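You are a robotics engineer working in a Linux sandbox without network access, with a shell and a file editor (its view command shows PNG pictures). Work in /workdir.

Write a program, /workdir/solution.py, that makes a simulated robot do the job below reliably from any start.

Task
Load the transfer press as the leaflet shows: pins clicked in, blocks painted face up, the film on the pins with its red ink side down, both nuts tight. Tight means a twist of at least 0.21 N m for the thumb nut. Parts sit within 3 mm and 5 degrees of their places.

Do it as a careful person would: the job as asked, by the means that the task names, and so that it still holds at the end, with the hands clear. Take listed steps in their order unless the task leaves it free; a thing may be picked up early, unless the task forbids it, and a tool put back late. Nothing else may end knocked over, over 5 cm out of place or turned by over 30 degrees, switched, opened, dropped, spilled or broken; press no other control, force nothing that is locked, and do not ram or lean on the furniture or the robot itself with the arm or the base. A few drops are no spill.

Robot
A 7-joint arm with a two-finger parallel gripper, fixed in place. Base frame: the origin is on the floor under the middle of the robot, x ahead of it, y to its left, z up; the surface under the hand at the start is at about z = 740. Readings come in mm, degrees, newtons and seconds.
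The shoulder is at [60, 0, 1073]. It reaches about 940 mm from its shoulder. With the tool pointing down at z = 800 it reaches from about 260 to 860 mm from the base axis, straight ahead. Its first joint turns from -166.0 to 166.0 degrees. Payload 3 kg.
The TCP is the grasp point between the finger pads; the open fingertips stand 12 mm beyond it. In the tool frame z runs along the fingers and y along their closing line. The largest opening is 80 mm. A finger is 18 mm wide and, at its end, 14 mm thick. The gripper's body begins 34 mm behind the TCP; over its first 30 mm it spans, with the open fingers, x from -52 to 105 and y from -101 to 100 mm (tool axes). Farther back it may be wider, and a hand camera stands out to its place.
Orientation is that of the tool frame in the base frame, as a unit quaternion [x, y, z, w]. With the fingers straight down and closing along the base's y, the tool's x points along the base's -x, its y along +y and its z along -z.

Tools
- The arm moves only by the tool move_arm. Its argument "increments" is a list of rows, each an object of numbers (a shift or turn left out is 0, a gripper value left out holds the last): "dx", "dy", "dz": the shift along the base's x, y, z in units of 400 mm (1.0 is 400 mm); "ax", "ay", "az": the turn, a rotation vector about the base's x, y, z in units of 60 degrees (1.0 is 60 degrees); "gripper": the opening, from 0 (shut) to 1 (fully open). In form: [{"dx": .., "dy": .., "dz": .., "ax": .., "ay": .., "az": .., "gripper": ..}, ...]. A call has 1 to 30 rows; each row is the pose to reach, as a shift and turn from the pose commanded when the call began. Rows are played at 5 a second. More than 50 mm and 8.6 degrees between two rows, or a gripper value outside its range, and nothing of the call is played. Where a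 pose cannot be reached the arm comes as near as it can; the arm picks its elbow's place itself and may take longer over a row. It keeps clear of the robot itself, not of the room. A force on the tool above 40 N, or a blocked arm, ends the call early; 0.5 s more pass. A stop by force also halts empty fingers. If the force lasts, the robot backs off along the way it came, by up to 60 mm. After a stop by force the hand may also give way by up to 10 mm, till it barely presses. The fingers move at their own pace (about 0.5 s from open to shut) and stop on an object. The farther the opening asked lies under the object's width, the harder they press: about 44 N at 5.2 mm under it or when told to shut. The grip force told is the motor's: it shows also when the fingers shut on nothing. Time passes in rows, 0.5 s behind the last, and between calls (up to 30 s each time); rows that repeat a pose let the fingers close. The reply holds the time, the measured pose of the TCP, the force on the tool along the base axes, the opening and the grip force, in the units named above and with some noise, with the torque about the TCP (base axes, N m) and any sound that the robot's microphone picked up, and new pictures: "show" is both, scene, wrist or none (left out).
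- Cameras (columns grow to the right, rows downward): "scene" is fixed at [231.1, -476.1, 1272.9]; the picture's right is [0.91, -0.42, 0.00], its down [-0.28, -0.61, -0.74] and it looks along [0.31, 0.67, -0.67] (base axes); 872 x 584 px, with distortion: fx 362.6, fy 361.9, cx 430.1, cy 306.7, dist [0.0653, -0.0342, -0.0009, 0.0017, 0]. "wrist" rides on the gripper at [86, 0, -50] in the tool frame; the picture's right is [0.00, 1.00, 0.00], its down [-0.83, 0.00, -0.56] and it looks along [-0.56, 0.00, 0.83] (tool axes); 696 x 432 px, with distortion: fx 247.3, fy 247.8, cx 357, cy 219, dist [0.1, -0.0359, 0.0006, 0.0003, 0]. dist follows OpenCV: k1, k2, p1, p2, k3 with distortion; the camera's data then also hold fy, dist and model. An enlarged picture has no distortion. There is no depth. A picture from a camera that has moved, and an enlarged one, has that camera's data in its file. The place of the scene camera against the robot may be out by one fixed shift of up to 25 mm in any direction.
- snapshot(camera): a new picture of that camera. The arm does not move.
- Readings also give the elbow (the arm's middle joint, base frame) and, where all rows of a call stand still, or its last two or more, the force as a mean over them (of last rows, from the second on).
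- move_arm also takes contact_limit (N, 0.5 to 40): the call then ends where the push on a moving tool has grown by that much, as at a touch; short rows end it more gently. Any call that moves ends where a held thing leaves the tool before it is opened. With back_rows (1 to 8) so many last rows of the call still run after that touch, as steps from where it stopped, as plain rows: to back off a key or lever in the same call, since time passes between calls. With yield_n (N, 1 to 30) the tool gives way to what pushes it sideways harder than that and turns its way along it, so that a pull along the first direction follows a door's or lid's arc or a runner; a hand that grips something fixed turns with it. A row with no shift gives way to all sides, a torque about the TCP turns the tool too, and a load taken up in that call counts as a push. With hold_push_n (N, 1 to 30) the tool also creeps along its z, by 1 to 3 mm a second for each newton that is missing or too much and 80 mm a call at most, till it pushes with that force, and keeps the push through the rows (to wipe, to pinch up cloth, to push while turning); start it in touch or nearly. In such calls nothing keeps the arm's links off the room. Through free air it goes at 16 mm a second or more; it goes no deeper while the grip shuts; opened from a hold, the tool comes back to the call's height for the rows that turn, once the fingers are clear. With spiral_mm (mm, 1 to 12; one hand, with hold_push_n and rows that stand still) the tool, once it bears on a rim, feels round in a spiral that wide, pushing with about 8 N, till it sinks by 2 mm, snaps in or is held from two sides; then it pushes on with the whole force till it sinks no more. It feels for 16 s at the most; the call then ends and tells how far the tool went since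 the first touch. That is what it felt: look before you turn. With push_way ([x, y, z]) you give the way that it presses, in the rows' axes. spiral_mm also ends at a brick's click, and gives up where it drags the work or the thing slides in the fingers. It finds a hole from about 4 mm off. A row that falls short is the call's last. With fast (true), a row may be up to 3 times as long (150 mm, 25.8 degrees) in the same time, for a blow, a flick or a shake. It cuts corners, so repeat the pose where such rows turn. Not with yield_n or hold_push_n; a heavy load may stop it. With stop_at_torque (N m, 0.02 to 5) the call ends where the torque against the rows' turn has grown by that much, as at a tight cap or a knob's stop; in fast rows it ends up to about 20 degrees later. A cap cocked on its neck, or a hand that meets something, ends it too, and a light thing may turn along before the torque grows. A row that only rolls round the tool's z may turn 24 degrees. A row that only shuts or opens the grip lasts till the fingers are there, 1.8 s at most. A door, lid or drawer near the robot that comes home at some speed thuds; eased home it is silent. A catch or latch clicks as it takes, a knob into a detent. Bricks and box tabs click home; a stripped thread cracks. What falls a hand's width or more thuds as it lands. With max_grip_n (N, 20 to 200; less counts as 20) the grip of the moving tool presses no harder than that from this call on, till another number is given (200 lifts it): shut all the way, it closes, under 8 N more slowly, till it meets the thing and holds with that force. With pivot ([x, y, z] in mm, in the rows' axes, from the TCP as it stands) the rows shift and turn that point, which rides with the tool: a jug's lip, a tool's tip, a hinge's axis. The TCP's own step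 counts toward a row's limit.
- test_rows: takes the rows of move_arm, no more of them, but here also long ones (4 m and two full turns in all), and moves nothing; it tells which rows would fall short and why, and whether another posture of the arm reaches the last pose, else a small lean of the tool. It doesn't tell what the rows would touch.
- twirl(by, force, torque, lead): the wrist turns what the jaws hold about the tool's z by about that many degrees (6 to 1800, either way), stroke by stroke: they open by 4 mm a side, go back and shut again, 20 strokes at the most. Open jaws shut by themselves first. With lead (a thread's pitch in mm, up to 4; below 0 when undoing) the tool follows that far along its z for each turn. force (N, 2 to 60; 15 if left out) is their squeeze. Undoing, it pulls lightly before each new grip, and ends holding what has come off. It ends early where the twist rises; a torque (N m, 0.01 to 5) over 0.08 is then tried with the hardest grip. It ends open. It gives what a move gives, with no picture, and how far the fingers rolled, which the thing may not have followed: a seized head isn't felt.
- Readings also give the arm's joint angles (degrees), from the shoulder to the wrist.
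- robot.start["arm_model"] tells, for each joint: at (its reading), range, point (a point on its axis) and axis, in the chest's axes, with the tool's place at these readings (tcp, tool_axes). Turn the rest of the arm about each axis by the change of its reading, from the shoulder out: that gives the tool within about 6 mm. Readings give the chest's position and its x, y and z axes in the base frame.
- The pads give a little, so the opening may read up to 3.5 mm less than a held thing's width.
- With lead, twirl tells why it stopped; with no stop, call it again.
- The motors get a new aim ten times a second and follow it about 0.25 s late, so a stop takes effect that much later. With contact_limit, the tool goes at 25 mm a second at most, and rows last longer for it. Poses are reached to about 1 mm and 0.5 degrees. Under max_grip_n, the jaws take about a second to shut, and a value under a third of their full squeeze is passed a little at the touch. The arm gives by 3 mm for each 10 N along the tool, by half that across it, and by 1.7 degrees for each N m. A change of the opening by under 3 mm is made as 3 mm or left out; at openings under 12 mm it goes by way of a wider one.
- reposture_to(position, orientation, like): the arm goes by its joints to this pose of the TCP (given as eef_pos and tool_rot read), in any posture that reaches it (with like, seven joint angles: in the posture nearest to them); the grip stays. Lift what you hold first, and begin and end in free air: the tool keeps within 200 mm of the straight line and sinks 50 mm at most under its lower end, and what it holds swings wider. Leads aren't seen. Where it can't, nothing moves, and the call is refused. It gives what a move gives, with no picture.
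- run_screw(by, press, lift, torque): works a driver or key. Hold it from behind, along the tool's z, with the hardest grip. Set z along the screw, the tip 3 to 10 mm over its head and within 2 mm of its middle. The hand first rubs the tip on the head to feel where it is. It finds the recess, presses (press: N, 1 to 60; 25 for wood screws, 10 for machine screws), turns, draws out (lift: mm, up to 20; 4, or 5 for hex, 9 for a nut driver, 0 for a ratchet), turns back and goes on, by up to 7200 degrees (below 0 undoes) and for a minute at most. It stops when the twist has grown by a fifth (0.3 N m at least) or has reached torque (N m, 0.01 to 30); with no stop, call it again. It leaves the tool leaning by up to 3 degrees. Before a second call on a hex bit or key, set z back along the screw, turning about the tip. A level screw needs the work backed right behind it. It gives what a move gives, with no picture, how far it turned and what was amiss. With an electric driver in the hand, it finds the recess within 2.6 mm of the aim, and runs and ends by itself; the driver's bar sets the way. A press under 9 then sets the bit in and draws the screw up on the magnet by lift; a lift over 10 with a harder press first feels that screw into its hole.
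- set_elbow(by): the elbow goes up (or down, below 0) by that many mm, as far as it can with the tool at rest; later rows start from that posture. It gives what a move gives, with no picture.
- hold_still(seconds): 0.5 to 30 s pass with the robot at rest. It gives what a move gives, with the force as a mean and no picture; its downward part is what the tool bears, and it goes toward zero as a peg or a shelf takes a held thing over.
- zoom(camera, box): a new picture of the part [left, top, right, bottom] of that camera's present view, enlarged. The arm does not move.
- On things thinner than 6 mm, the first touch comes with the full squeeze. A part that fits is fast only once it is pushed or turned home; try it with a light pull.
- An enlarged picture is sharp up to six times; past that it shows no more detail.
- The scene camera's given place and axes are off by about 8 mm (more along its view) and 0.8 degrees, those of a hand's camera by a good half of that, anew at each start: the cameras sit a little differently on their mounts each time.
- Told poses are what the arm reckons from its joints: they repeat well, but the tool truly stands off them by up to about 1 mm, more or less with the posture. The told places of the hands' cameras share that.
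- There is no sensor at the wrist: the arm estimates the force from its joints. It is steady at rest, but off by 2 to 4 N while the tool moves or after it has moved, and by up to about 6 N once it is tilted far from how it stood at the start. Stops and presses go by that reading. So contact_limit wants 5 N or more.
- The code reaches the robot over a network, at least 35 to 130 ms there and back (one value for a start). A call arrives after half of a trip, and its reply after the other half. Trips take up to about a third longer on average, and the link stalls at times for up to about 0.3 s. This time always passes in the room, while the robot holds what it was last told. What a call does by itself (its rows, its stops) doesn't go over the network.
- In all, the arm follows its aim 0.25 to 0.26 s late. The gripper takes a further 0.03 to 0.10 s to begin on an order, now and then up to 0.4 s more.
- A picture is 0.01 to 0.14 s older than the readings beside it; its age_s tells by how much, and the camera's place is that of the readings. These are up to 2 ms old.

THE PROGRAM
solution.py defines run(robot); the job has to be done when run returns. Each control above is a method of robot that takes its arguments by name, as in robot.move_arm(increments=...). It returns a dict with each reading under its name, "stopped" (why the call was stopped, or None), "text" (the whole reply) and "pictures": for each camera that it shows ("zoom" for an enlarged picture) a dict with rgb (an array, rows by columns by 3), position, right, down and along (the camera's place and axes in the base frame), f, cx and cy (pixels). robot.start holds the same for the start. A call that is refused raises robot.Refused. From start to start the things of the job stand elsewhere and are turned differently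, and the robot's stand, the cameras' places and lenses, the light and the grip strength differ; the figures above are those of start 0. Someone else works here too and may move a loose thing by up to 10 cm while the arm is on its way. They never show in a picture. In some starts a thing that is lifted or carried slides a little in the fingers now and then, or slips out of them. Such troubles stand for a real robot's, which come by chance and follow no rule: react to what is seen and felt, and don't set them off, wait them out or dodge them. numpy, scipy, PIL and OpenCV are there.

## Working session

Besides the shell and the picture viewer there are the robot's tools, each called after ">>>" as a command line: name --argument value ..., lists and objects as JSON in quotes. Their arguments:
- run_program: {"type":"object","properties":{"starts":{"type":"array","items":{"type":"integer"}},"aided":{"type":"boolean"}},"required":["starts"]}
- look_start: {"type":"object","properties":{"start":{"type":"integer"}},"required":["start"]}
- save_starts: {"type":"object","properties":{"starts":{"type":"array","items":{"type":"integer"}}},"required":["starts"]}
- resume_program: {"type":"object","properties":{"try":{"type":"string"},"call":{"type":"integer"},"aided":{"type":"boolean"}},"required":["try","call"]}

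Start 0 reads:
clock: 0.0
eef_pos: [380.1, 329.4, 1001.0]
tool_rot: [0.0, 1.0, 0.0, 0.0]
force: [0.0, 0.0, 0.0]
ft_torque: [0.0, 0.0, 0.0]
width: 80.1
grasp_force: 0.0
joint angles: [45.7, -9.7, 0.1, 140.9, 0.0, 48.8, 45.8]
elbow: [79.0, 20.0, 1398.1]
chest position: [-0.0, 0.1, 1072.9]
chest axes: [[1.0, 0.0, 0.0], [0.0, 1.0, 0.0], [0.0, 0.0, 1.0]]
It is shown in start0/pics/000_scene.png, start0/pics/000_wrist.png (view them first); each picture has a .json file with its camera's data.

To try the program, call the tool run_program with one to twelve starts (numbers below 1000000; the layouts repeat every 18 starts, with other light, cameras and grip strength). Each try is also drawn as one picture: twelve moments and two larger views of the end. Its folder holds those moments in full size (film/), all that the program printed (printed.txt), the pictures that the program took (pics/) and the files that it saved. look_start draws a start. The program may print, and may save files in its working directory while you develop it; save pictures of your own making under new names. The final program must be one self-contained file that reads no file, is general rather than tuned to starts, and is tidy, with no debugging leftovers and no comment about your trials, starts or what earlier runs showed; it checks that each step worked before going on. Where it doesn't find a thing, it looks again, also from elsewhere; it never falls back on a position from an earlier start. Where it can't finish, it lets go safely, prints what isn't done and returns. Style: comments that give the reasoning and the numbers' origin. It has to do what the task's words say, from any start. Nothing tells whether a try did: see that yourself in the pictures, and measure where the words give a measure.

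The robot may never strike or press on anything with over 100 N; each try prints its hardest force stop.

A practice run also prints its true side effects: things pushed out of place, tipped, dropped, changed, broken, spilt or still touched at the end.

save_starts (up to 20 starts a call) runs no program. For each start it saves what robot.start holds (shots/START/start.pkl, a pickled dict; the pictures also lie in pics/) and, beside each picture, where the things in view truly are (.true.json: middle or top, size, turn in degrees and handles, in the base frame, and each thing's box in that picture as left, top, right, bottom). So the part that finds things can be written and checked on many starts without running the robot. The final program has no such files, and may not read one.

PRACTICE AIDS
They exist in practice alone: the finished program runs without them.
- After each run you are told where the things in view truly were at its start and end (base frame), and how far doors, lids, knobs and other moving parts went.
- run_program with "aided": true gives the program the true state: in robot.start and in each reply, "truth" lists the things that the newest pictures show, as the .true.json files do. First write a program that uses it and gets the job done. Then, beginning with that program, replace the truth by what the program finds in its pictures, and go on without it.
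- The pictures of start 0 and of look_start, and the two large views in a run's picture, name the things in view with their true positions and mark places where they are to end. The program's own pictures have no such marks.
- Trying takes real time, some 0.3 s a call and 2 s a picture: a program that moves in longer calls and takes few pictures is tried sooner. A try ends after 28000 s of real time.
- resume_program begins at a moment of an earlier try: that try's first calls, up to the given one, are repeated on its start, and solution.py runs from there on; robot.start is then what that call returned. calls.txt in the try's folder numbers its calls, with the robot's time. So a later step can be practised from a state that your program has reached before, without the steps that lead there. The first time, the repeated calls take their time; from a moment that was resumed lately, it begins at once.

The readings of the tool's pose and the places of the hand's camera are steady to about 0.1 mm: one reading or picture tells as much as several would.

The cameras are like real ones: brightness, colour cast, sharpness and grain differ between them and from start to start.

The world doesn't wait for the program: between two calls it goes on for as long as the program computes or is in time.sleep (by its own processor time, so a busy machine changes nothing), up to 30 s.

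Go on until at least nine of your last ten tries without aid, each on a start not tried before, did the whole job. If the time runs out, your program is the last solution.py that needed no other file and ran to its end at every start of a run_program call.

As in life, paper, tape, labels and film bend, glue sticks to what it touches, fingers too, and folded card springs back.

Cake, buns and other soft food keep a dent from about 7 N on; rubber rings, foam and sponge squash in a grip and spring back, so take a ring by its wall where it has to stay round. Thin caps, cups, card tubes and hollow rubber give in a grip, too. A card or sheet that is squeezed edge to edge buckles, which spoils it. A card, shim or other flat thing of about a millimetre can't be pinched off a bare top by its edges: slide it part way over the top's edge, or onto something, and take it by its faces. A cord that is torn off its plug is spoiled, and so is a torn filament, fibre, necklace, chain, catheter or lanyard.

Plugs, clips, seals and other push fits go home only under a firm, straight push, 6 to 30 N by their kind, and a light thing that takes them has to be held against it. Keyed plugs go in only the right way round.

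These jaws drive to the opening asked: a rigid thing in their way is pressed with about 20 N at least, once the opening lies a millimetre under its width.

```bash
cd /workdir; ls -laR . | head -50; cat start0/pics/*.json; nproc; free -g; python3 -c "import cv2, scipy, numpy; print(cv2.__version__, scipy.__version__, numpy.__version__)"
```

```text
.:
total 16
drwxr-xr-x  4 agent agent 4096 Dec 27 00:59 .
drwxr-xr-x 22 root  root  4096 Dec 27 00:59 ..
drwxr-xr-x  2 agent agent 4096 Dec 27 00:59 pics
drwxr-xr-x  3 agent agent 4096 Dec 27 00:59 start0

./pics:
total 8
drwxr-xr-x 2 agent agent 4096 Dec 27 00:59 .
drwxr-xr-x 4 agent agent 4096 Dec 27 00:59 ..

./start0:
total 12
drwxr-xr-x 3 agent agent 4096 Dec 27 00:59 .
drwxr-xr-x 4 agent agent 4096 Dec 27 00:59 ..
drwxr-xr-x 2 agent agent 4096 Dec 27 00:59 pics

./start0/pics:
total 1196
drwxr-xr-x 2 agent agent   4096 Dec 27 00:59 .
drwxr-xr-x 3 agent agent   4096 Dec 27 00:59 ..
-rw-r--r-- 1 agent agent    275 Jan  1  1970 000_scene.json
-rw-r--r-- 1 agent agent 795287 Jan  1  1970 000_scene.png
-rw-r--r-- 1 agent agent    268 Jan  1  1970 000_wrist.json
-rw-r--r-- 1 agent agent 406183 Jan  1  1970 000_wrist.png
{"position": [231.1, -476.1, 1272.9], "right": [0.9067, -0.4218, 0.0], "down": [-0.2827, -0.6077, -0.7422], "along": [0.313, 0.6729, -0.6702], "f": 362.6, "cx": 430.1, "cy": 306.7, "fy": 361.9, "dist": [0.0653, -0.0342, -0.0009, 0.0017, 0], "model": "radial", "age_s": 0.019}{"position": [294.0, 329.2, 1051.4], "right": [-0.0007, 1.0, 0.0003], "down": [0.8266, 0.0005, 0.5627], "along": [0.5627, 0.0007, -0.8266], "f": 247.3, "cx": 357.0, "cy": 219.0, "fy": 247.8, "dist": [0.1, -0.0359, 0.0006, 0.0003, 0], "model": "radial", "age_s": 0.047}2
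               total        used        free      shared  buff/cache   available
Mem:               3           0           3           0           0           3
Swap:              0           0           0
4.12.0 1.16.1 2.3.5
```

View /workdir/start0/pics/000_scene.png

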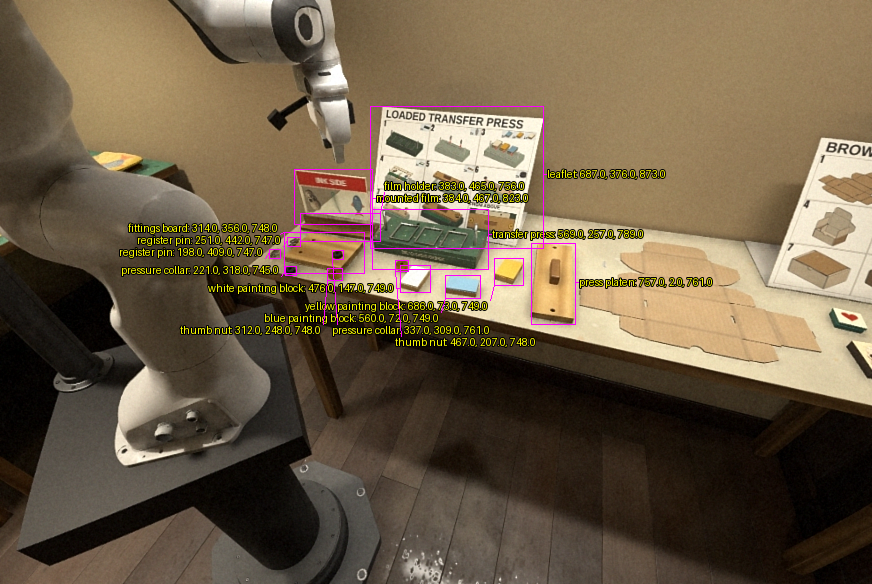

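View /workdir/start0/pics/000_wrist.png

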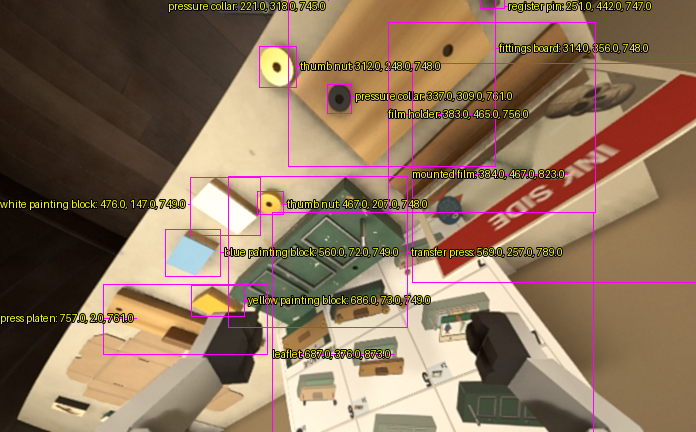

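>>> save_starts --starts '[0,1,2,3,4,5,6,7,8,9,10,11,12,13,14,15,16,17]'

```text
shots/0: start.pkl, pics/000_scene.true.json, pics/000_wrist.true.json
shots/1: start.pkl, pics/000_scene.true.json, pics/000_wrist.true.json
shots/2: start.pkl, pics/000_scene.true.json, pics/000_wrist.true.json
shots/3: start.pkl, pics/000_scene.true.json, pics/000_wrist.true.json
shots/4: start.pkl, pics/000_scene.true.json, pics/000_wrist.true.json
shots/5: start.pkl, pics/000_scene.true.json, pics/000_wrist.true.json
shots/6: start.pkl, pics/000_scene.true.json, pics/000_wrist.true.json
shots/7: start.pkl, pics/000_scene.true.json, pics/000_wrist.true.json
shots/8: start.pkl, pics/000_scene.true.json, pics/000_wrist.true.json
shots/9: start.pkl, pics/000_scene.true.json, pics/000_wrist.true.json
shots/10: start.pkl, pics/000_scene.true.json, pics/000_wrist.true.json
shots/11: start.pkl, pics/000_scene.true.json, pics/000_wrist.true.json
shots/12: start.pkl, pics/000_scene.true.json, pics/000_wrist.true.json
shots/13: start.pkl, pics/000_scene.true.json, pics/000_wrist.true.json
shots/14: start.pkl, pics/000_scene.true.json, pics/000_wrist.true.json
shots/15: start.pkl, pics/000_scene.true.json, pics/000_wrist.true.json
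shots/16: start.pkl, pics/000_scene.true.json, pics/000_wrist.true.json
shots/17: start.pkl, pics/000_scene.true.json, pics/000_wrist.true.json
```

```bash
cd /workdir; cat > solution.py <<'EOF'
import numpy as np
from PIL import Image
def run(robot):
    s = robot.start
    for k,v in s.items():
        if k!='pictures': print(k, v)
    for k,v in s['pictures'].items():
        print(k, {a:b for a,b in v.items() if a!='rgb'})
    for i,box in enumerate([[365,100,550,250],[370,105,465,180],[450,105,545,180],[365,160,460,235],[445,165,540,245],[260,160,400,290],[365,200,500,300],[440,230,590,330]]):
        r = robot.zoom(camera='scene', box=box)
        print(r['text'])
        print({a:b for a,b in r['pictures']['zoom'].items() if a!='rgb'}, r['pictures']['zoom']['rgb'].shape)
EOF
```

```text
(no output)
```

>>> run_program --starts '[0]' --aided true

```text
start 0: the program ran to its end; ended at 1 s after 8 calls; force stops 0; side effects: none; picture: runs/002_start0/film.png
truly, at the start (base frame, mm): white painting block middle [476.0, 147.0, 749.0], turned -49.0 degrees; yellow painting block middle [686.0, 73.0, 749.0], turned 126.0 degrees; blue painting block middle [560.0, 72.0, 749.0], turned -131.0 degrees; pressure collar middle [337.0, 309.0, 761.0], turned 133.0 degrees; pressure collar middle [221.0, 318.0, 745.0], turned -65.0 degrees; mounted film middle [384.0, 467.0, 823.0], turned -42.0 degrees; press platen middle [757.0, 2.0, 761.0], turned 50.0 degrees; register pin middle [251.0, 442.0, 747.0], turned -149.0 degrees; thumb nut middle [312.0, 248.0, 748.0], turned -166.0 degrees; register pin middle [198.0, 409.0, 747.0], turned -131.0 degrees; thumb nut middle [467.0, 207.0, 748.0], turned -62.0 degrees; fittings board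 middle [314.0, 356.0, 748.0], turned -44.0 degrees; film holder middle [383.0, 465.0, 756.0], turned -42.0 degrees; transfer press middle [569.0, 257.0, 789.0], turned -45.0 degrees; leaflet middle [687.0, 376.0, 873.0], turned -45.0 degrees
truly, at the end (base frame, mm): white painting block middle [476.0, 147.0, 749.0], turned -49.0 degrees; yellow painting block middle [686.0, 73.0, 749.0], turned 126.0 degrees; blue painting block middle [560.0, 72.0, 749.0], turned -131.0 degrees; pressure collar middle [337.0, 309.0, 761.0], turned 133.0 degrees; pressure collar middle [221.0, 318.0, 745.0], turned -65.0 degrees; mounted film middle [384.0, 467.0, 823.0], turned -42.0 degrees; press platen middle [757.0, 2.0, 761.0], turned 50.0 degrees; register pin middle [251.0, 442.0, 747.0], turned -149.0 degrees; thumb nut middle [312.0, 248.0, 748.0], turned -166.0 degrees; register pin middle [198.0, 409.0, 747.0], turned -131.0 degrees; thumb nut middle [467.0, 207.0, 748.0], turned -62.0 degrees; fittings board middle [314.0, 356.0, 748.0], turned -44.0 degrees; film holder middle [383.0, 465.0, 756.0], turned -42.0 degrees; transfer press middle [569.0, 257.0, 789.0], turned -45.0 degrees; leaflet middle [687.0, 376.0, 873.0], turned -45.0 degrees
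, 'cx': 357.0, 'cy': 219.0, 'fy': 247.8, 'dist': array([ 0.1   , -0.0359,  0.0006,  0.0003,  0.    ]), 'model': 'radial', 'age_s': 0.047}
3.97 times; it has an f, cx and cy of its own
{'position': array([ 231.1, -476.1, 1272.9]), 'right': array([ 0.9067, -0.4218,  0.    ]), 'down': array([-0.2827, -0.6077, -0.7422]), 'along': array([ 0.313 ,  0.6729, -0.6702]), 'f': 1439.6, 'cx': 329.1, 'cy': 806.6, 'age_s': 0.029} (583, 872, 3)
8.02 times; it has an f, cx and cy of its own
{'position': array([ 231.1, -476.1, 1272.9]), 'right': array([ 0.9067, -0.4218,  0.    ]), 'down': array([-0.2827, -0.6077, -0.7422]), 'along': array([ 0.313 ,  0.6729, -0.6702]), 'f': 2908.5, 'cx': 536.6, 'cy': 1592.1, 'age_s': 0.035} (583, 872, 3)
7.95 times; it has an f, cx and cy of its own
{'position': array([ 231.1, -476.1, 1272.9]), 'right': array([ 0.9067, -0.4218,  0.    ]), 'down': array([-0.2827, -0.6077, -0.7422]), 'along': array([ 0.313 ,  0.6729, -0.6702]), 'f': 2884.3, 'cx': -91.2, 'cy': 1578.2, 'age_s': 0.037} (583, 872, 3)
7.90 times; it has an f, cx and cy of its own
{'position': array([ 231.1, -476.1, 1272.9]), 'right': array([ 0.9067, -0.4218,  0.    ]), 'down': array([-0.2827, -0.6077, -0.7422]), 'along': array([ 0.313 ,  0.6729, -0.6702]), 'f': 2864.0, 'cx': 574.6, 'cy': 1148.3, 'age_s': 0.04} (583, 872, 3)
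7.36 times; it has an f, cx and cy of its own
{'position': array([ 231.1, -476.1, 1272.9]), 'right': array([ 0.9067, -0.4218,  0.    ]), 'down': array([-0.2827, -0.6077, -0.7422]), 'along': array([ 0.313 ,  0.6729, -0.6702]), 'f': 2669.3, 'cx': -19.0, 'cy': 1034.4, 'age_s': 0.023} (583, 872, 3)
4.53 times; it has an f, cx and cy of its own
{'position': array([ 231.1, -476.1, 1272.9]), 'right': array([ 0.9067, -0.4218,  0.    ]), 'down': array([-0.2827, -0.6077, -0.7422]), 'along': array([ 0.313 ,  0.6729, -0.6702]), 'f': 1641.5, 'cx': 884.6, 'cy': 658.1, 'age_s': 0.042} (583, 872, 3)
5.86 times; it has an f, cx and cy of its own
{'position': array([ 231.1, -476.1, 1272.9]), 'right': array([ 0.9067, -0.4218,  0.    ]), 'down': array([-0.2827, -0.6077, -0.7422]), 'along': array([ 0.313 ,  0.6729, -0.6702]), 'f': 2126.1, 'cx': 422.1, 'cy': 622.6, 'age_s': 0.024} (583, 872, 3)
5.84 times; it has an f, cx and cy of its own
{'position': array([ 231.1, -476.1, 1272.9]), 'right': array([ 0.9067, -0.4218,  0.    ]), 'down': array([-0.2827, -0.6077, -0.7422]), 'along': array([ 0.313 ,  0.6729, -0.6702]), 'f': 2116.8, 'cx': -53.2, 'cy': 446.9, 'age_s': 0.03} (583, 872, 3)
```

```bash
cd /workdir; ls -R runs/002_start0; head -c 9000 runs/002_start0/printed.txt; cat shots/0/pics/000_scene.true.json
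```

```text
runs/002_start0:
calls.txt
film
film.png
pics
printed.txt
solution.py

runs/002_start0/film:
00_0s.png
01_0s.png
02_0s.png
03_0s.png
04_0s.png
05_0s.png
06_1s.png
07_1s.png
08_1s.png
09_1s.png
10_1s.png
11_1s.png

runs/002_start0/pics:
000_scene.json
000_scene.png
000_wrist.json
000_wrist.png
001_zoom.json
001_zoom.png
002_zoom.json
002_zoom.png
003_zoom.json
003_zoom.png
004_zoom.json
004_zoom.png
005_zoom.json
005_zoom.png
006_zoom.json
006_zoom.png
007_zoom.json
007_zoom.png
008_zoom.json
008_zoom.png
stopped None
text clock: 0.0
eef_pos: [380.1, 329.4, 1001.0]
tool_rot: [0.0, 1.0, 0.0, 0.0]
force: [0.0, 0.0, 0.0]
ft_torque: [0.0, 0.0, 0.0]
width: 80.1
grasp_force: 0.0
joint angles: [45.7, -9.7, 0.1, 140.9, 0.0, 48.8, 45.8]
elbow: [79.0, 20.0, 1398.1]
chest position: [-0.0, 0.1, 1072.9]
chest axes: [[1.0, 0.0, 0.0], [0.0, 1.0, 0.0], [0.0, 0.0, 1.0]]
clock 0.0
eef_pos [380.1, 329.4, 1001.0]
tool_rot [0.0, 1.0, 0.0, 0.0]
force [0.0, 0.0, 0.0]
ft_torque [0.0, 0.0, 0.0]
width 80.1
grasp_force 0.0
joint angles [45.7, -9.7, 0.1, 140.9, 0.0, 48.8, 45.8]
elbow [79.0, 20.0, 1398.1]
chest position [-0.0, 0.1, 1072.9]
chest axes [[1.0, 0.0, 0.0], [0.0, 1.0, 0.0], [0.0, 0.0, 1.0]]
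truth [{'name': 'white painting block', 'centre': [476.0, 147.0, 749.0], 'size': [45.0, 70.0, 18.0], 'yaw': -49.0, 'tilt': 0, 'foot_top_z': [740.0, 758.0]}, {'name': 'yellow painting block', 'centre': [686.0, 73.0, 749.0], 'size': [45.0, 70.0, 18.0], 'yaw': 126.0, 'tilt': 0, 'foot_top_z': [740.0, 758.0]}, {'name': 'blue painting block', 'centre': [560.0, 72.0, 749.0], 'size': [45.0, 70.0, 18.0], 'yaw': -131.0, 'tilt': 0, 'foot_top_z': [740.0, 758.0]}, {'name': 'pressure collar', 'centre': [337.0, 309.0, 761.0], 'size': [24.0, 24.0, 10.0], 'yaw': 133.0, 'tilt': 0, 'foot_top_z': [756.0, 766.0]}, {'name': 'pressure collar', 'centre': [221.0, 318.0, 745.0], 'size': [24.0, 24.0, 10.0], 'yaw': -65.0, 'tilt': 0, 'foot_top_z': [740.0, 750.0]}, {'name': 'mounted film', 'centre': [384.0, 467.0, 823.0], 'size': [200.0, 146.0, 2.0], 'yaw': -42.0, 'tilt': 92, 'foot_top_z': [750.0, 896.0]}, {'name': 'press platen', 'centre': [757.0, 2.0, 761.0], 'size': [268.0, 82.0, 42.0], 'yaw': 50.0, 'tilt': 0, 'foot_top_z': [740.0, 782.0]}, {'name': 'register pin', 'centre': [251.0, 442.0, 747.0], 'size': [14.0, 14.0, 39.0], 'yaw': -149.0, 'tilt': 90, 'foot_top_z': [740.0, 754.0]}, {'name': 'thumb nut', 'centre': [312.0, 248.0, 748.0], 'size': [32.0, 32.0, 16.0], 'yaw': -166.0, 'tilt': 0, 'foot_top_z': [740.0, 756.0]}, {'name': 'register pin', 'centre': [198.0, 409.0, 747.0], 'size': [14.0, 14.0, 39.0], 'yaw': -131.0, 'tilt': 90, 'foot_top_z': [740.0, 754.0]}, {'name': 'thumb nut', 'centre': [467.0, 207.0, 748.0], 'size': [32.0, 32.0, 16.0], 'yaw': -62.0, 'tilt': 0, 'foot_top_z': [740.0, 756.0]}, {'name': 'fittings board', 'centre': [314.0, 356.0, 748.0], 'size': [160.0, 120.0, 16.0], 'yaw': -44.0, 'tilt': 0, 'foot_top_z': [740.0, 756.0]}, {'name': 'film holder', 'centre': [383.0, 465.0, 756.0], 'size':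 [212.0, 70.0, 32.0], 'yaw': -42.0, 'tilt': 0, 'foot_top_z': [740.0, 772.0]}, {'name': 'transfer press', 'centre': [569.0, 257.0, 789.0], 'size': [270.0, 118.0, 98.0], 'yaw': -45.0, 'tilt': 0, 'foot_top_z': [740.0, 838.0]}, {'name': 'leaflet', 'centre': [687.0, 376.0, 873.0], 'size': [420.0, 193.0, 265.0], 'yaw': -45.0, 'tilt': 0, 'foot_top_z': [740.0, 1005.0]}]
arm_model {'at': [45.7, -9.75, 0.11, 140.9, 0.02, 48.82, 45.78], 'range': [[-164.0, 164.0], [-99.0, 99.0], [-164.0, 164.0], [6.0, 174.0], [-164.0, 164.0], [-33.0, 179.0], [-209.0, 119.0]], 'point': [[60.0, 0.0, 0.0], [60.0, 0.0, 0.0], [22.6, -38.3, 311.4], [79.3, 20.0, 325.4], [318.7, 266.2, 134.9], [318.7, 266.2, 134.9], [380.1, 329.3, 27.9]], 'axis': [[0.0, 0.0, 1.0], [-0.7157, 0.6984, 0.0], [-0.1183, -0.1212, 0.9856], [-0.7171, 0.697, -0.0003], [0.525, 0.5398, -0.658], [-0.7169, 0.6972, 0.0], [0.0004, 0.0003, -1.0]], 'slides': [False, False, False, False, False, False, False], 'tcp': [380.2, 329.4, -72.1], 'tool_axes': [[-1.0, -0.0003, -0.0004], [-0.0003, 1.0, 0.0003], [0.0004, 0.0003, -1.0]]}
scene {'position': array([ 231.1, -476.1, 1272.9]), 'right': array([ 0.9067, -0.4218,  0.    ]), 'down': array([-0.2827, -0.6077, -0.7422]), 'along': array([ 0.313 ,  0.6729, -0.6702]), 'f': 362.6, 'cx': 430.1, 'cy': 306.7, 'fy': 361.9, 'dist': array([ 0.0653, -0.0342, -0.0009,  0.0017,  0.    ]), 'model': 'radial', 'age_s': 0.019}
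wrist {'position': array([ 294. ,  329.2, 1051.4]), 'right': array([-7.e-04,  1.e+00,  3.e-04]), 'down': array([8.266e-01, 5.000e-04, 5.627e-01]), 'along': array([ 5.627e-01,  7.000e-04, -8.266e-01]), 'f': 247.3, 'cx': 357.0, 'cy': 219.0, 'fy': 247.8, 'dist': array([ 0.1   , -0.0359,  0.0006,  0.0003,  0.    ]), 'model': 'radial', 'age_s': 0.047}
3.97 times; it has an f, cx and cy of its own
{'position': array([ 231.1, -476.1, 1272.9]), 'right': array([ 0.9067, -0.4218,  0.    ]), 'down': array([-0.2827, -0.6077, -0.7422]), 'along': array([ 0.313 ,  0.6729, -0.6702]), 'f': 1439.6, 'cx': 329.1, 'cy': 806.6, 'age_s': 0.029} (583, 872, 3)
8.02 times; it has an f, cx and cy of its own
{'position': array([ 231.1, -476.1, 1272.9]), 'right': array([ 0.9067, -0.4218,  0.    ]), 'down': array([-0.2827, -0.6077, -0.7422]), 'along': array([ 0.313 ,  0.6729, -0.6702]), 'f': 2908.5, 'cx': 536.6, 'cy': 1592.1, 'age_s': 0.035} (583, 872, 3)
7.95 times; it has an f, cx and cy of its own
{'position': array([ 231.1, -476.1, 1272.9]), 'right': array([ 0.9067, -0.4218,  0.    ]), 'down': array([-0.2827, -0.6077, -0.7422]), 'along': array([ 0.313 ,  0.6729, -0.6702]), 'f': 2884.3, 'cx': -91.2, 'cy': 1578.2, 'age_s': 0.037} (583, 872, 3)
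7.90 times; it has an f, cx and cy of its own
{'position': array([ 231.1, -476.1, 1272.9]), 'right': array([ 0.9067, -0.4218,  0.    ]), 'down': array([-0.2827, -0.6077, -0.7422]), 'along': array([ 0.313 ,  0.6729, -0.6702]), 'f': 2864.0, 'cx': 574.6, 'cy': 1148.3, 'age_s': 0.04} (583, 872, 3)
7.36 times; it has an f, cx and cy of its own
{'position': array([ 231.1, -476.1, 1272.9]), 'right': array([ 0.9067, -0.4218,  0.    ]), 'down': array([-0.2827, -0.6077, -0.7422]), 'along': array([ 0.313 ,  0.6729, -0.6702]), 'f': 2669.3, 'cx': -19.0, 'cy': 1034.4, 'age_s': 0.023} (583, 872, 3)
4.53 times; it has an f, cx and cy of its own
{'position': array([ 231.1, -476.1, 1272.9]), 'right': array([ 0.9067, -0.4218,  0.    ]), 'down': array([-0.2827, -0.6077, -0.7422]), 'along': array([ 0.313 ,  0.6729, -0.6702]), 'f': 1641.5, 'cx': 884.6, 'cy': 658.1, 'age_s': 0.042} (583, 872, 3)
5.86 times; it has an f, cx and cy of its own
{'position': array([ 231.1, -476.1, 1272.9]), 'right': array([ 0.9067, -0.4218,  0.    ]), 'down': array([-0.2827, -0.6077, -0.7422]), 'along': array([ 0.313 ,  0.6729, -0.6702]), 'f': 2126.1, 'cx': 422.1, 'cy': 622.6, 'age_s': 0.024} (583, 872, 3)
5.84 times; it has an f, cx and cy of its own
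{'position': array([ 231.1, -476.1, 1272.9]), 'right': array([ 0.9067, -0.4218,  0.    ]), 'down': array([-0.2827, -0.6077, -0.7422]), 'along': array([ 0.313 ,  0.6729, -0.6702]), 'f': 2116.8, 'cx': -53.2, 'cy': 446.9, 'age_s': 0.03} (583, 872, 3)
{"time_s": 0.0, "things": [{"name": "white painting block", "centre": [476.0, 147.0, 749.0], "size": [45.0, 70.0, 18.0], "yaw": -49.0, "tilt": 0, "foot_top_z": [740.0, 758.0], "box": [400, 265, 430, 292]}, {"name": "yellow painting block", "centre": [686.0, 73.0, 749.0], "size": [45.0, 70.0, 18.0], "yaw": 126.0, "tilt": 0, "foot_top_z": [740.0, 758.0], "box": [494, 258, 523, 285]}, {"name": "blue painting block", "centre": [560.0, 72.0, 749.0], "size": [45.0, 70.0, 18.0], "yaw": -131.0, "tilt": 0, "foot_top_z": [740.0, 758.0], "box": [445, 275, 480, 298]}, {"name": "pressure collar", "centre": [337.0, 309.0, 761.0], "size": [24.0, 24.0, 10.0], "yaw": 133.0, "tilt": 0, "foot_top_z": [756.0, 766.0], "box": [332, 250, 343, 259]}, {"name": "pressure collar", "centre": [221.0, 318.0, 745.0], "size": [24.0, 24.0, 10.0], "yaw": -65.0, "tilt": 0, "foot_top_z": [740.0, 750.0], "box": [285, 266, 296, 275]}, {"name": "mounted film", "centre": [384.0, 467.0, 823.0], "size": [200.0, 146.0, 2.0], "yaw": -42.0, "tilt": 92, "foot_top_z": [750.0, 896.0], "box": [294, 169, 372, 224]}, {"name": "press platen", "centre": [757.0, 2.0, 761.0], "size": [268.0, 82.0, 42.0], "yaw": 50.0, "tilt": 0, "foot_top_z": [740.0, 782.0], "box": [531, 243, 575, 324]}, {"name": "register pin", "centre": [251.0, 442.0, 747.0], "size": [14.0, 14.0, 39.0], "yaw": -149.0, "tilt": 90, "foot_top_z": [740.0, 754.0], "box": [287, 237, 300, 246]}, {"name": "thumb nut", "centre": [312.0, 248.0, 748.0], "size": [32.0, 32.0, 16.0], "yaw": -166.0, "tilt": 0, "foot_top_z": [740.0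, 756.0], "box": [327, 268, 342, 280]}, {"name": "register pin", "centre": [198.0, 409.0, 747.0], "size": [14.0, 14.0, 39.0], "yaw": -131.0, "tilt": 90, "foot_top_z": [740.0, 754.0], "box": [269, 249, 280, 258]}, {"name": "thumb nut", "centre": [467.0, 207.0, 748.0], "size": [32.0, 32.0, 16.0], "yaw": -62.0, "tilt": 0, "foot_top_z": [740.0, 756.0], "box": [395, 260, 408, 271]}, {"name": "fittings board", "centre": [314.0, 356.0, 748.0], "size": [160.0, 120.0, 16.0], "yaw": -44.0, "tilt": 0, "foot_top_z": [740.0, 756.0], "box": [284, 232, 364, 273]}, {"name": "film holder", "centre": [383.0, 465.0, 756.0], "size": [212.0, 70.0, 32.0], "yaw": -42.0, "tilt": 0, "foot_top_z": [740.0, 772.0], "box": [300, 213, 380, 241]}, {"name": "transfer press", "centre": [569.0, 257.0, 789.0], "size": [270.0, 118.0, 98.0], "yaw": -45.0, "tilt": 0, "foot_top_z": [740.0, 838.0], "box": [372, 209, 488, 269]}, {"name": "leaflet", "centre": [687.0, 376.0, 873.0], "size": [420.0, 193.0, 265.0], "yaw": -45.0, "tilt": 0, "foot_top_z": [740.0, 1005.0], "box": [370, 106, 543, 248]}]}
```

View /workdir/runs/002_start0/film.png

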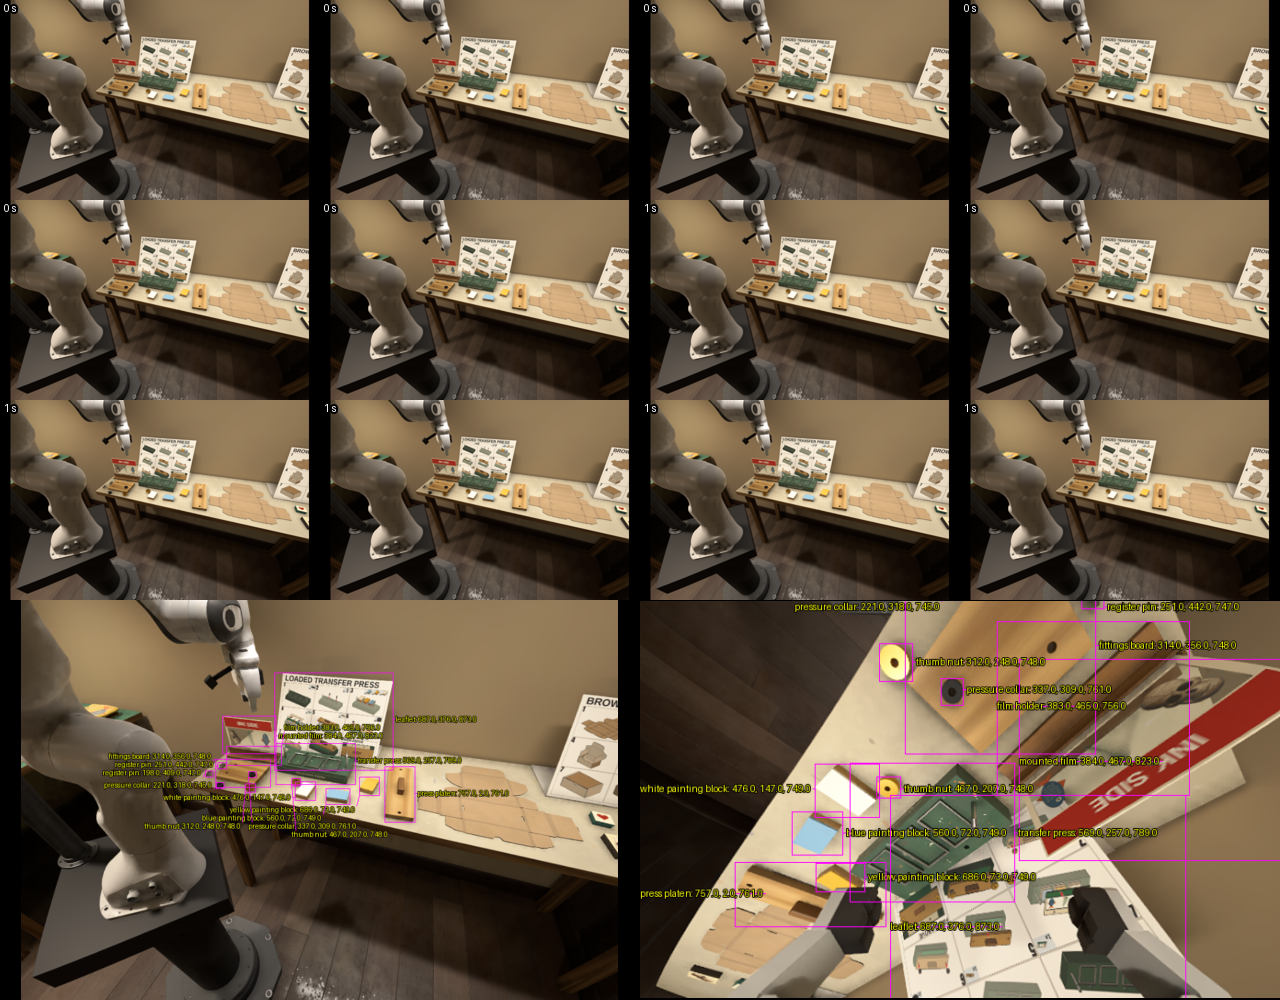

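View /workdir/runs/002_start0/pics/001_zoom.png

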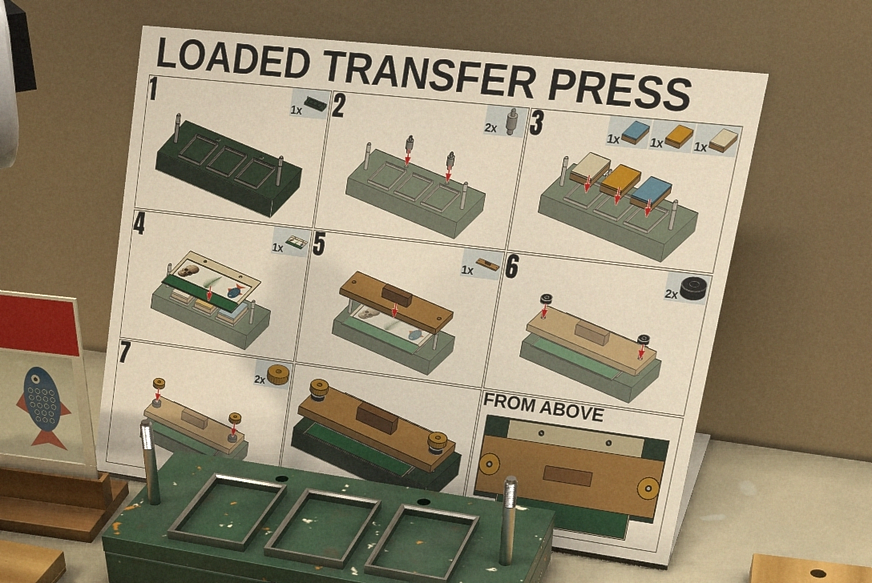

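View /workdir/runs/002_start0/pics/006_zoom.png

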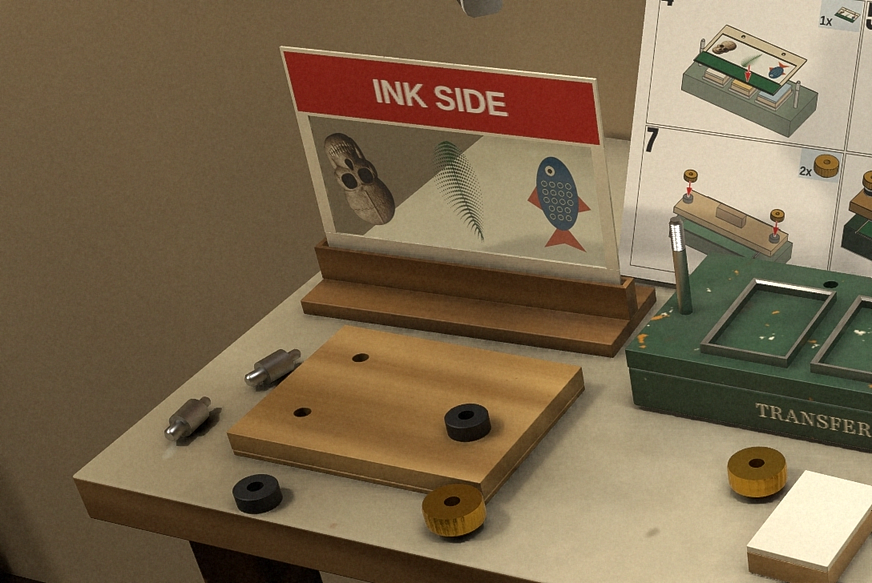

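View /workdir/runs/002_start0/pics/007_zoom.png

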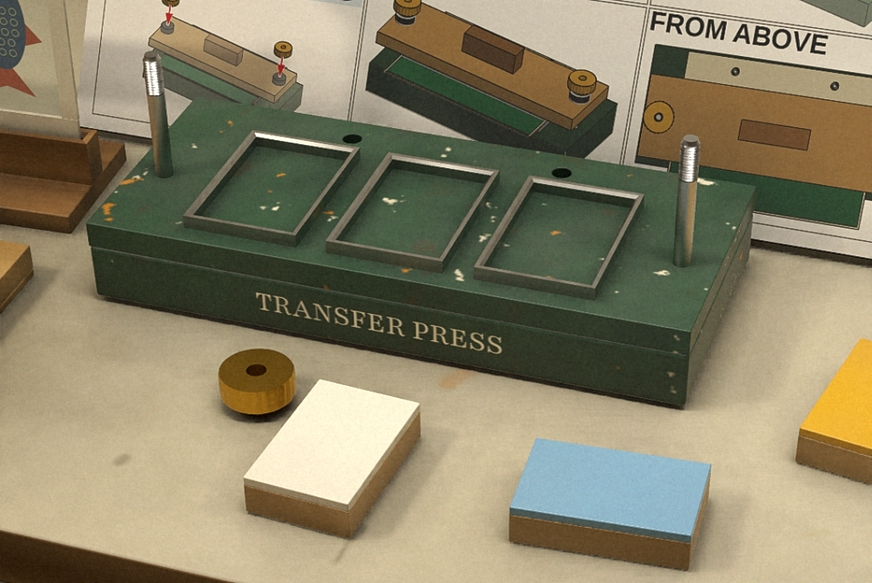

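```bash
cd /workdir; cat > /tmp/t.py <<'EOF'
import json,pickle,numpy as np
for s in range(18):
    d=pickle.load(open(f'shots/{s}/start.pkl','rb'))
    t=json.load(open(f'shots/{s}/pics/000_scene.true.json'))['things']
    t2=json.load(open(f'shots/{s}/pics/000_wrist.true.json'))['things']
    P=[x for x in t+t2 if x['name']=='transfer press'][0]
    a=np.radians(P['yaw']);R=np.array([[np.cos(a),np.sin(a)],[-np.sin(a),np.cos(a)]])
    print(s,d['eef_pos'],d['tool_rot'],d['chest position'],'cam',d['pictures']['scene']['position'],'press',P['centre'],P['yaw'],P['size'])
    for x in sorted(t,key=lambda x:x['name']):
        if x is P: continue
        print('    ',x['name'][:14].ljust(14),np.round(R@(np.array(x['centre'][:2])-P['centre'][:2])).astype(int),int(x['centre'][2]),int((x['yaw']-P['yaw']+180)%360-180),x['tilt'],end=';')
    print()
EOF
python3 /tmp/t.py | sed 's/  */ /g'
```

```text
0 [380.1, 329.4, 1001.0] [0.0, 1.0, 0.0, 0.0] [-0.0, 0.1, 1072.9] cam [ 231.1 -476.1 1272.9] press [569.0, 257.0, 789.0] -45.0 [270.0, 118.0, 98.0]
 blue painting [ 124 -137] 749 -86 0; film holder [-279 16] 756 3 0; fittings board [-250 -110] 748 1 0; leaflet [ -1 168] 873 0 0; mounted film [-279 18] 823 3 92; press platen [313 -47] 761 95 0; pressure colla [-201 -127] 761 178 0; pressure colla [-289 -203] 745 -20 0; register pin [-356 -94] 747 -104 90; register pin [-370 -155] 747 -86 90; thumb nut [-175 -188] 748 -121 0; thumb nut [ -37 -107] 748 -17 0; white painting [ 12 -144] 749 -4 0; yellow paintin [213 -47] 749 171 0;
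1 [140.3, 540.9, 1063.3] [0.0, 1.0, 0.001, 0.0] [0.1, 0.1, 1073.0] cam [ 396.4 628.4 1428.7] press [320.0, 584.0, 789.0] 0.0 [270.0, 118.0, 98.0]
 blue painting [ -98 -179] 749 -3 0; film holder [-272 16] 756 0 0; fittings board [-247 -106] 748 0 0; leaflet [ 0 168] 873 0 0; mounted film [-272 19] 823 0 92; press platen [302 81] 761 74 0; pressure colla [-304 -121] 761 -140 0; pressure colla [-258 -146] 761 163 0; register pin [-368 -166] 747 15 90; register pin [-383 -95] 747 -124 90; thumb nut [-148 -101] 748 -68 0; thumb nut [ -26 -158] 748 154 0; white painting [ 182 -157] 749 -14 0; yellow paintin [ 77 -124] 749 -5 0;Traceback (most recent call last):
  File "/tmp/t.py", line 6, in <module>
    P=[x for x in t+t2 if x['name']=='transfer press'][0]
      ~~~~~~~~~~~~~~~~~~~~~~~~~~~~~~~~~~~~~~~~~~~~~~~~^^^
IndexError: list index out of range
```

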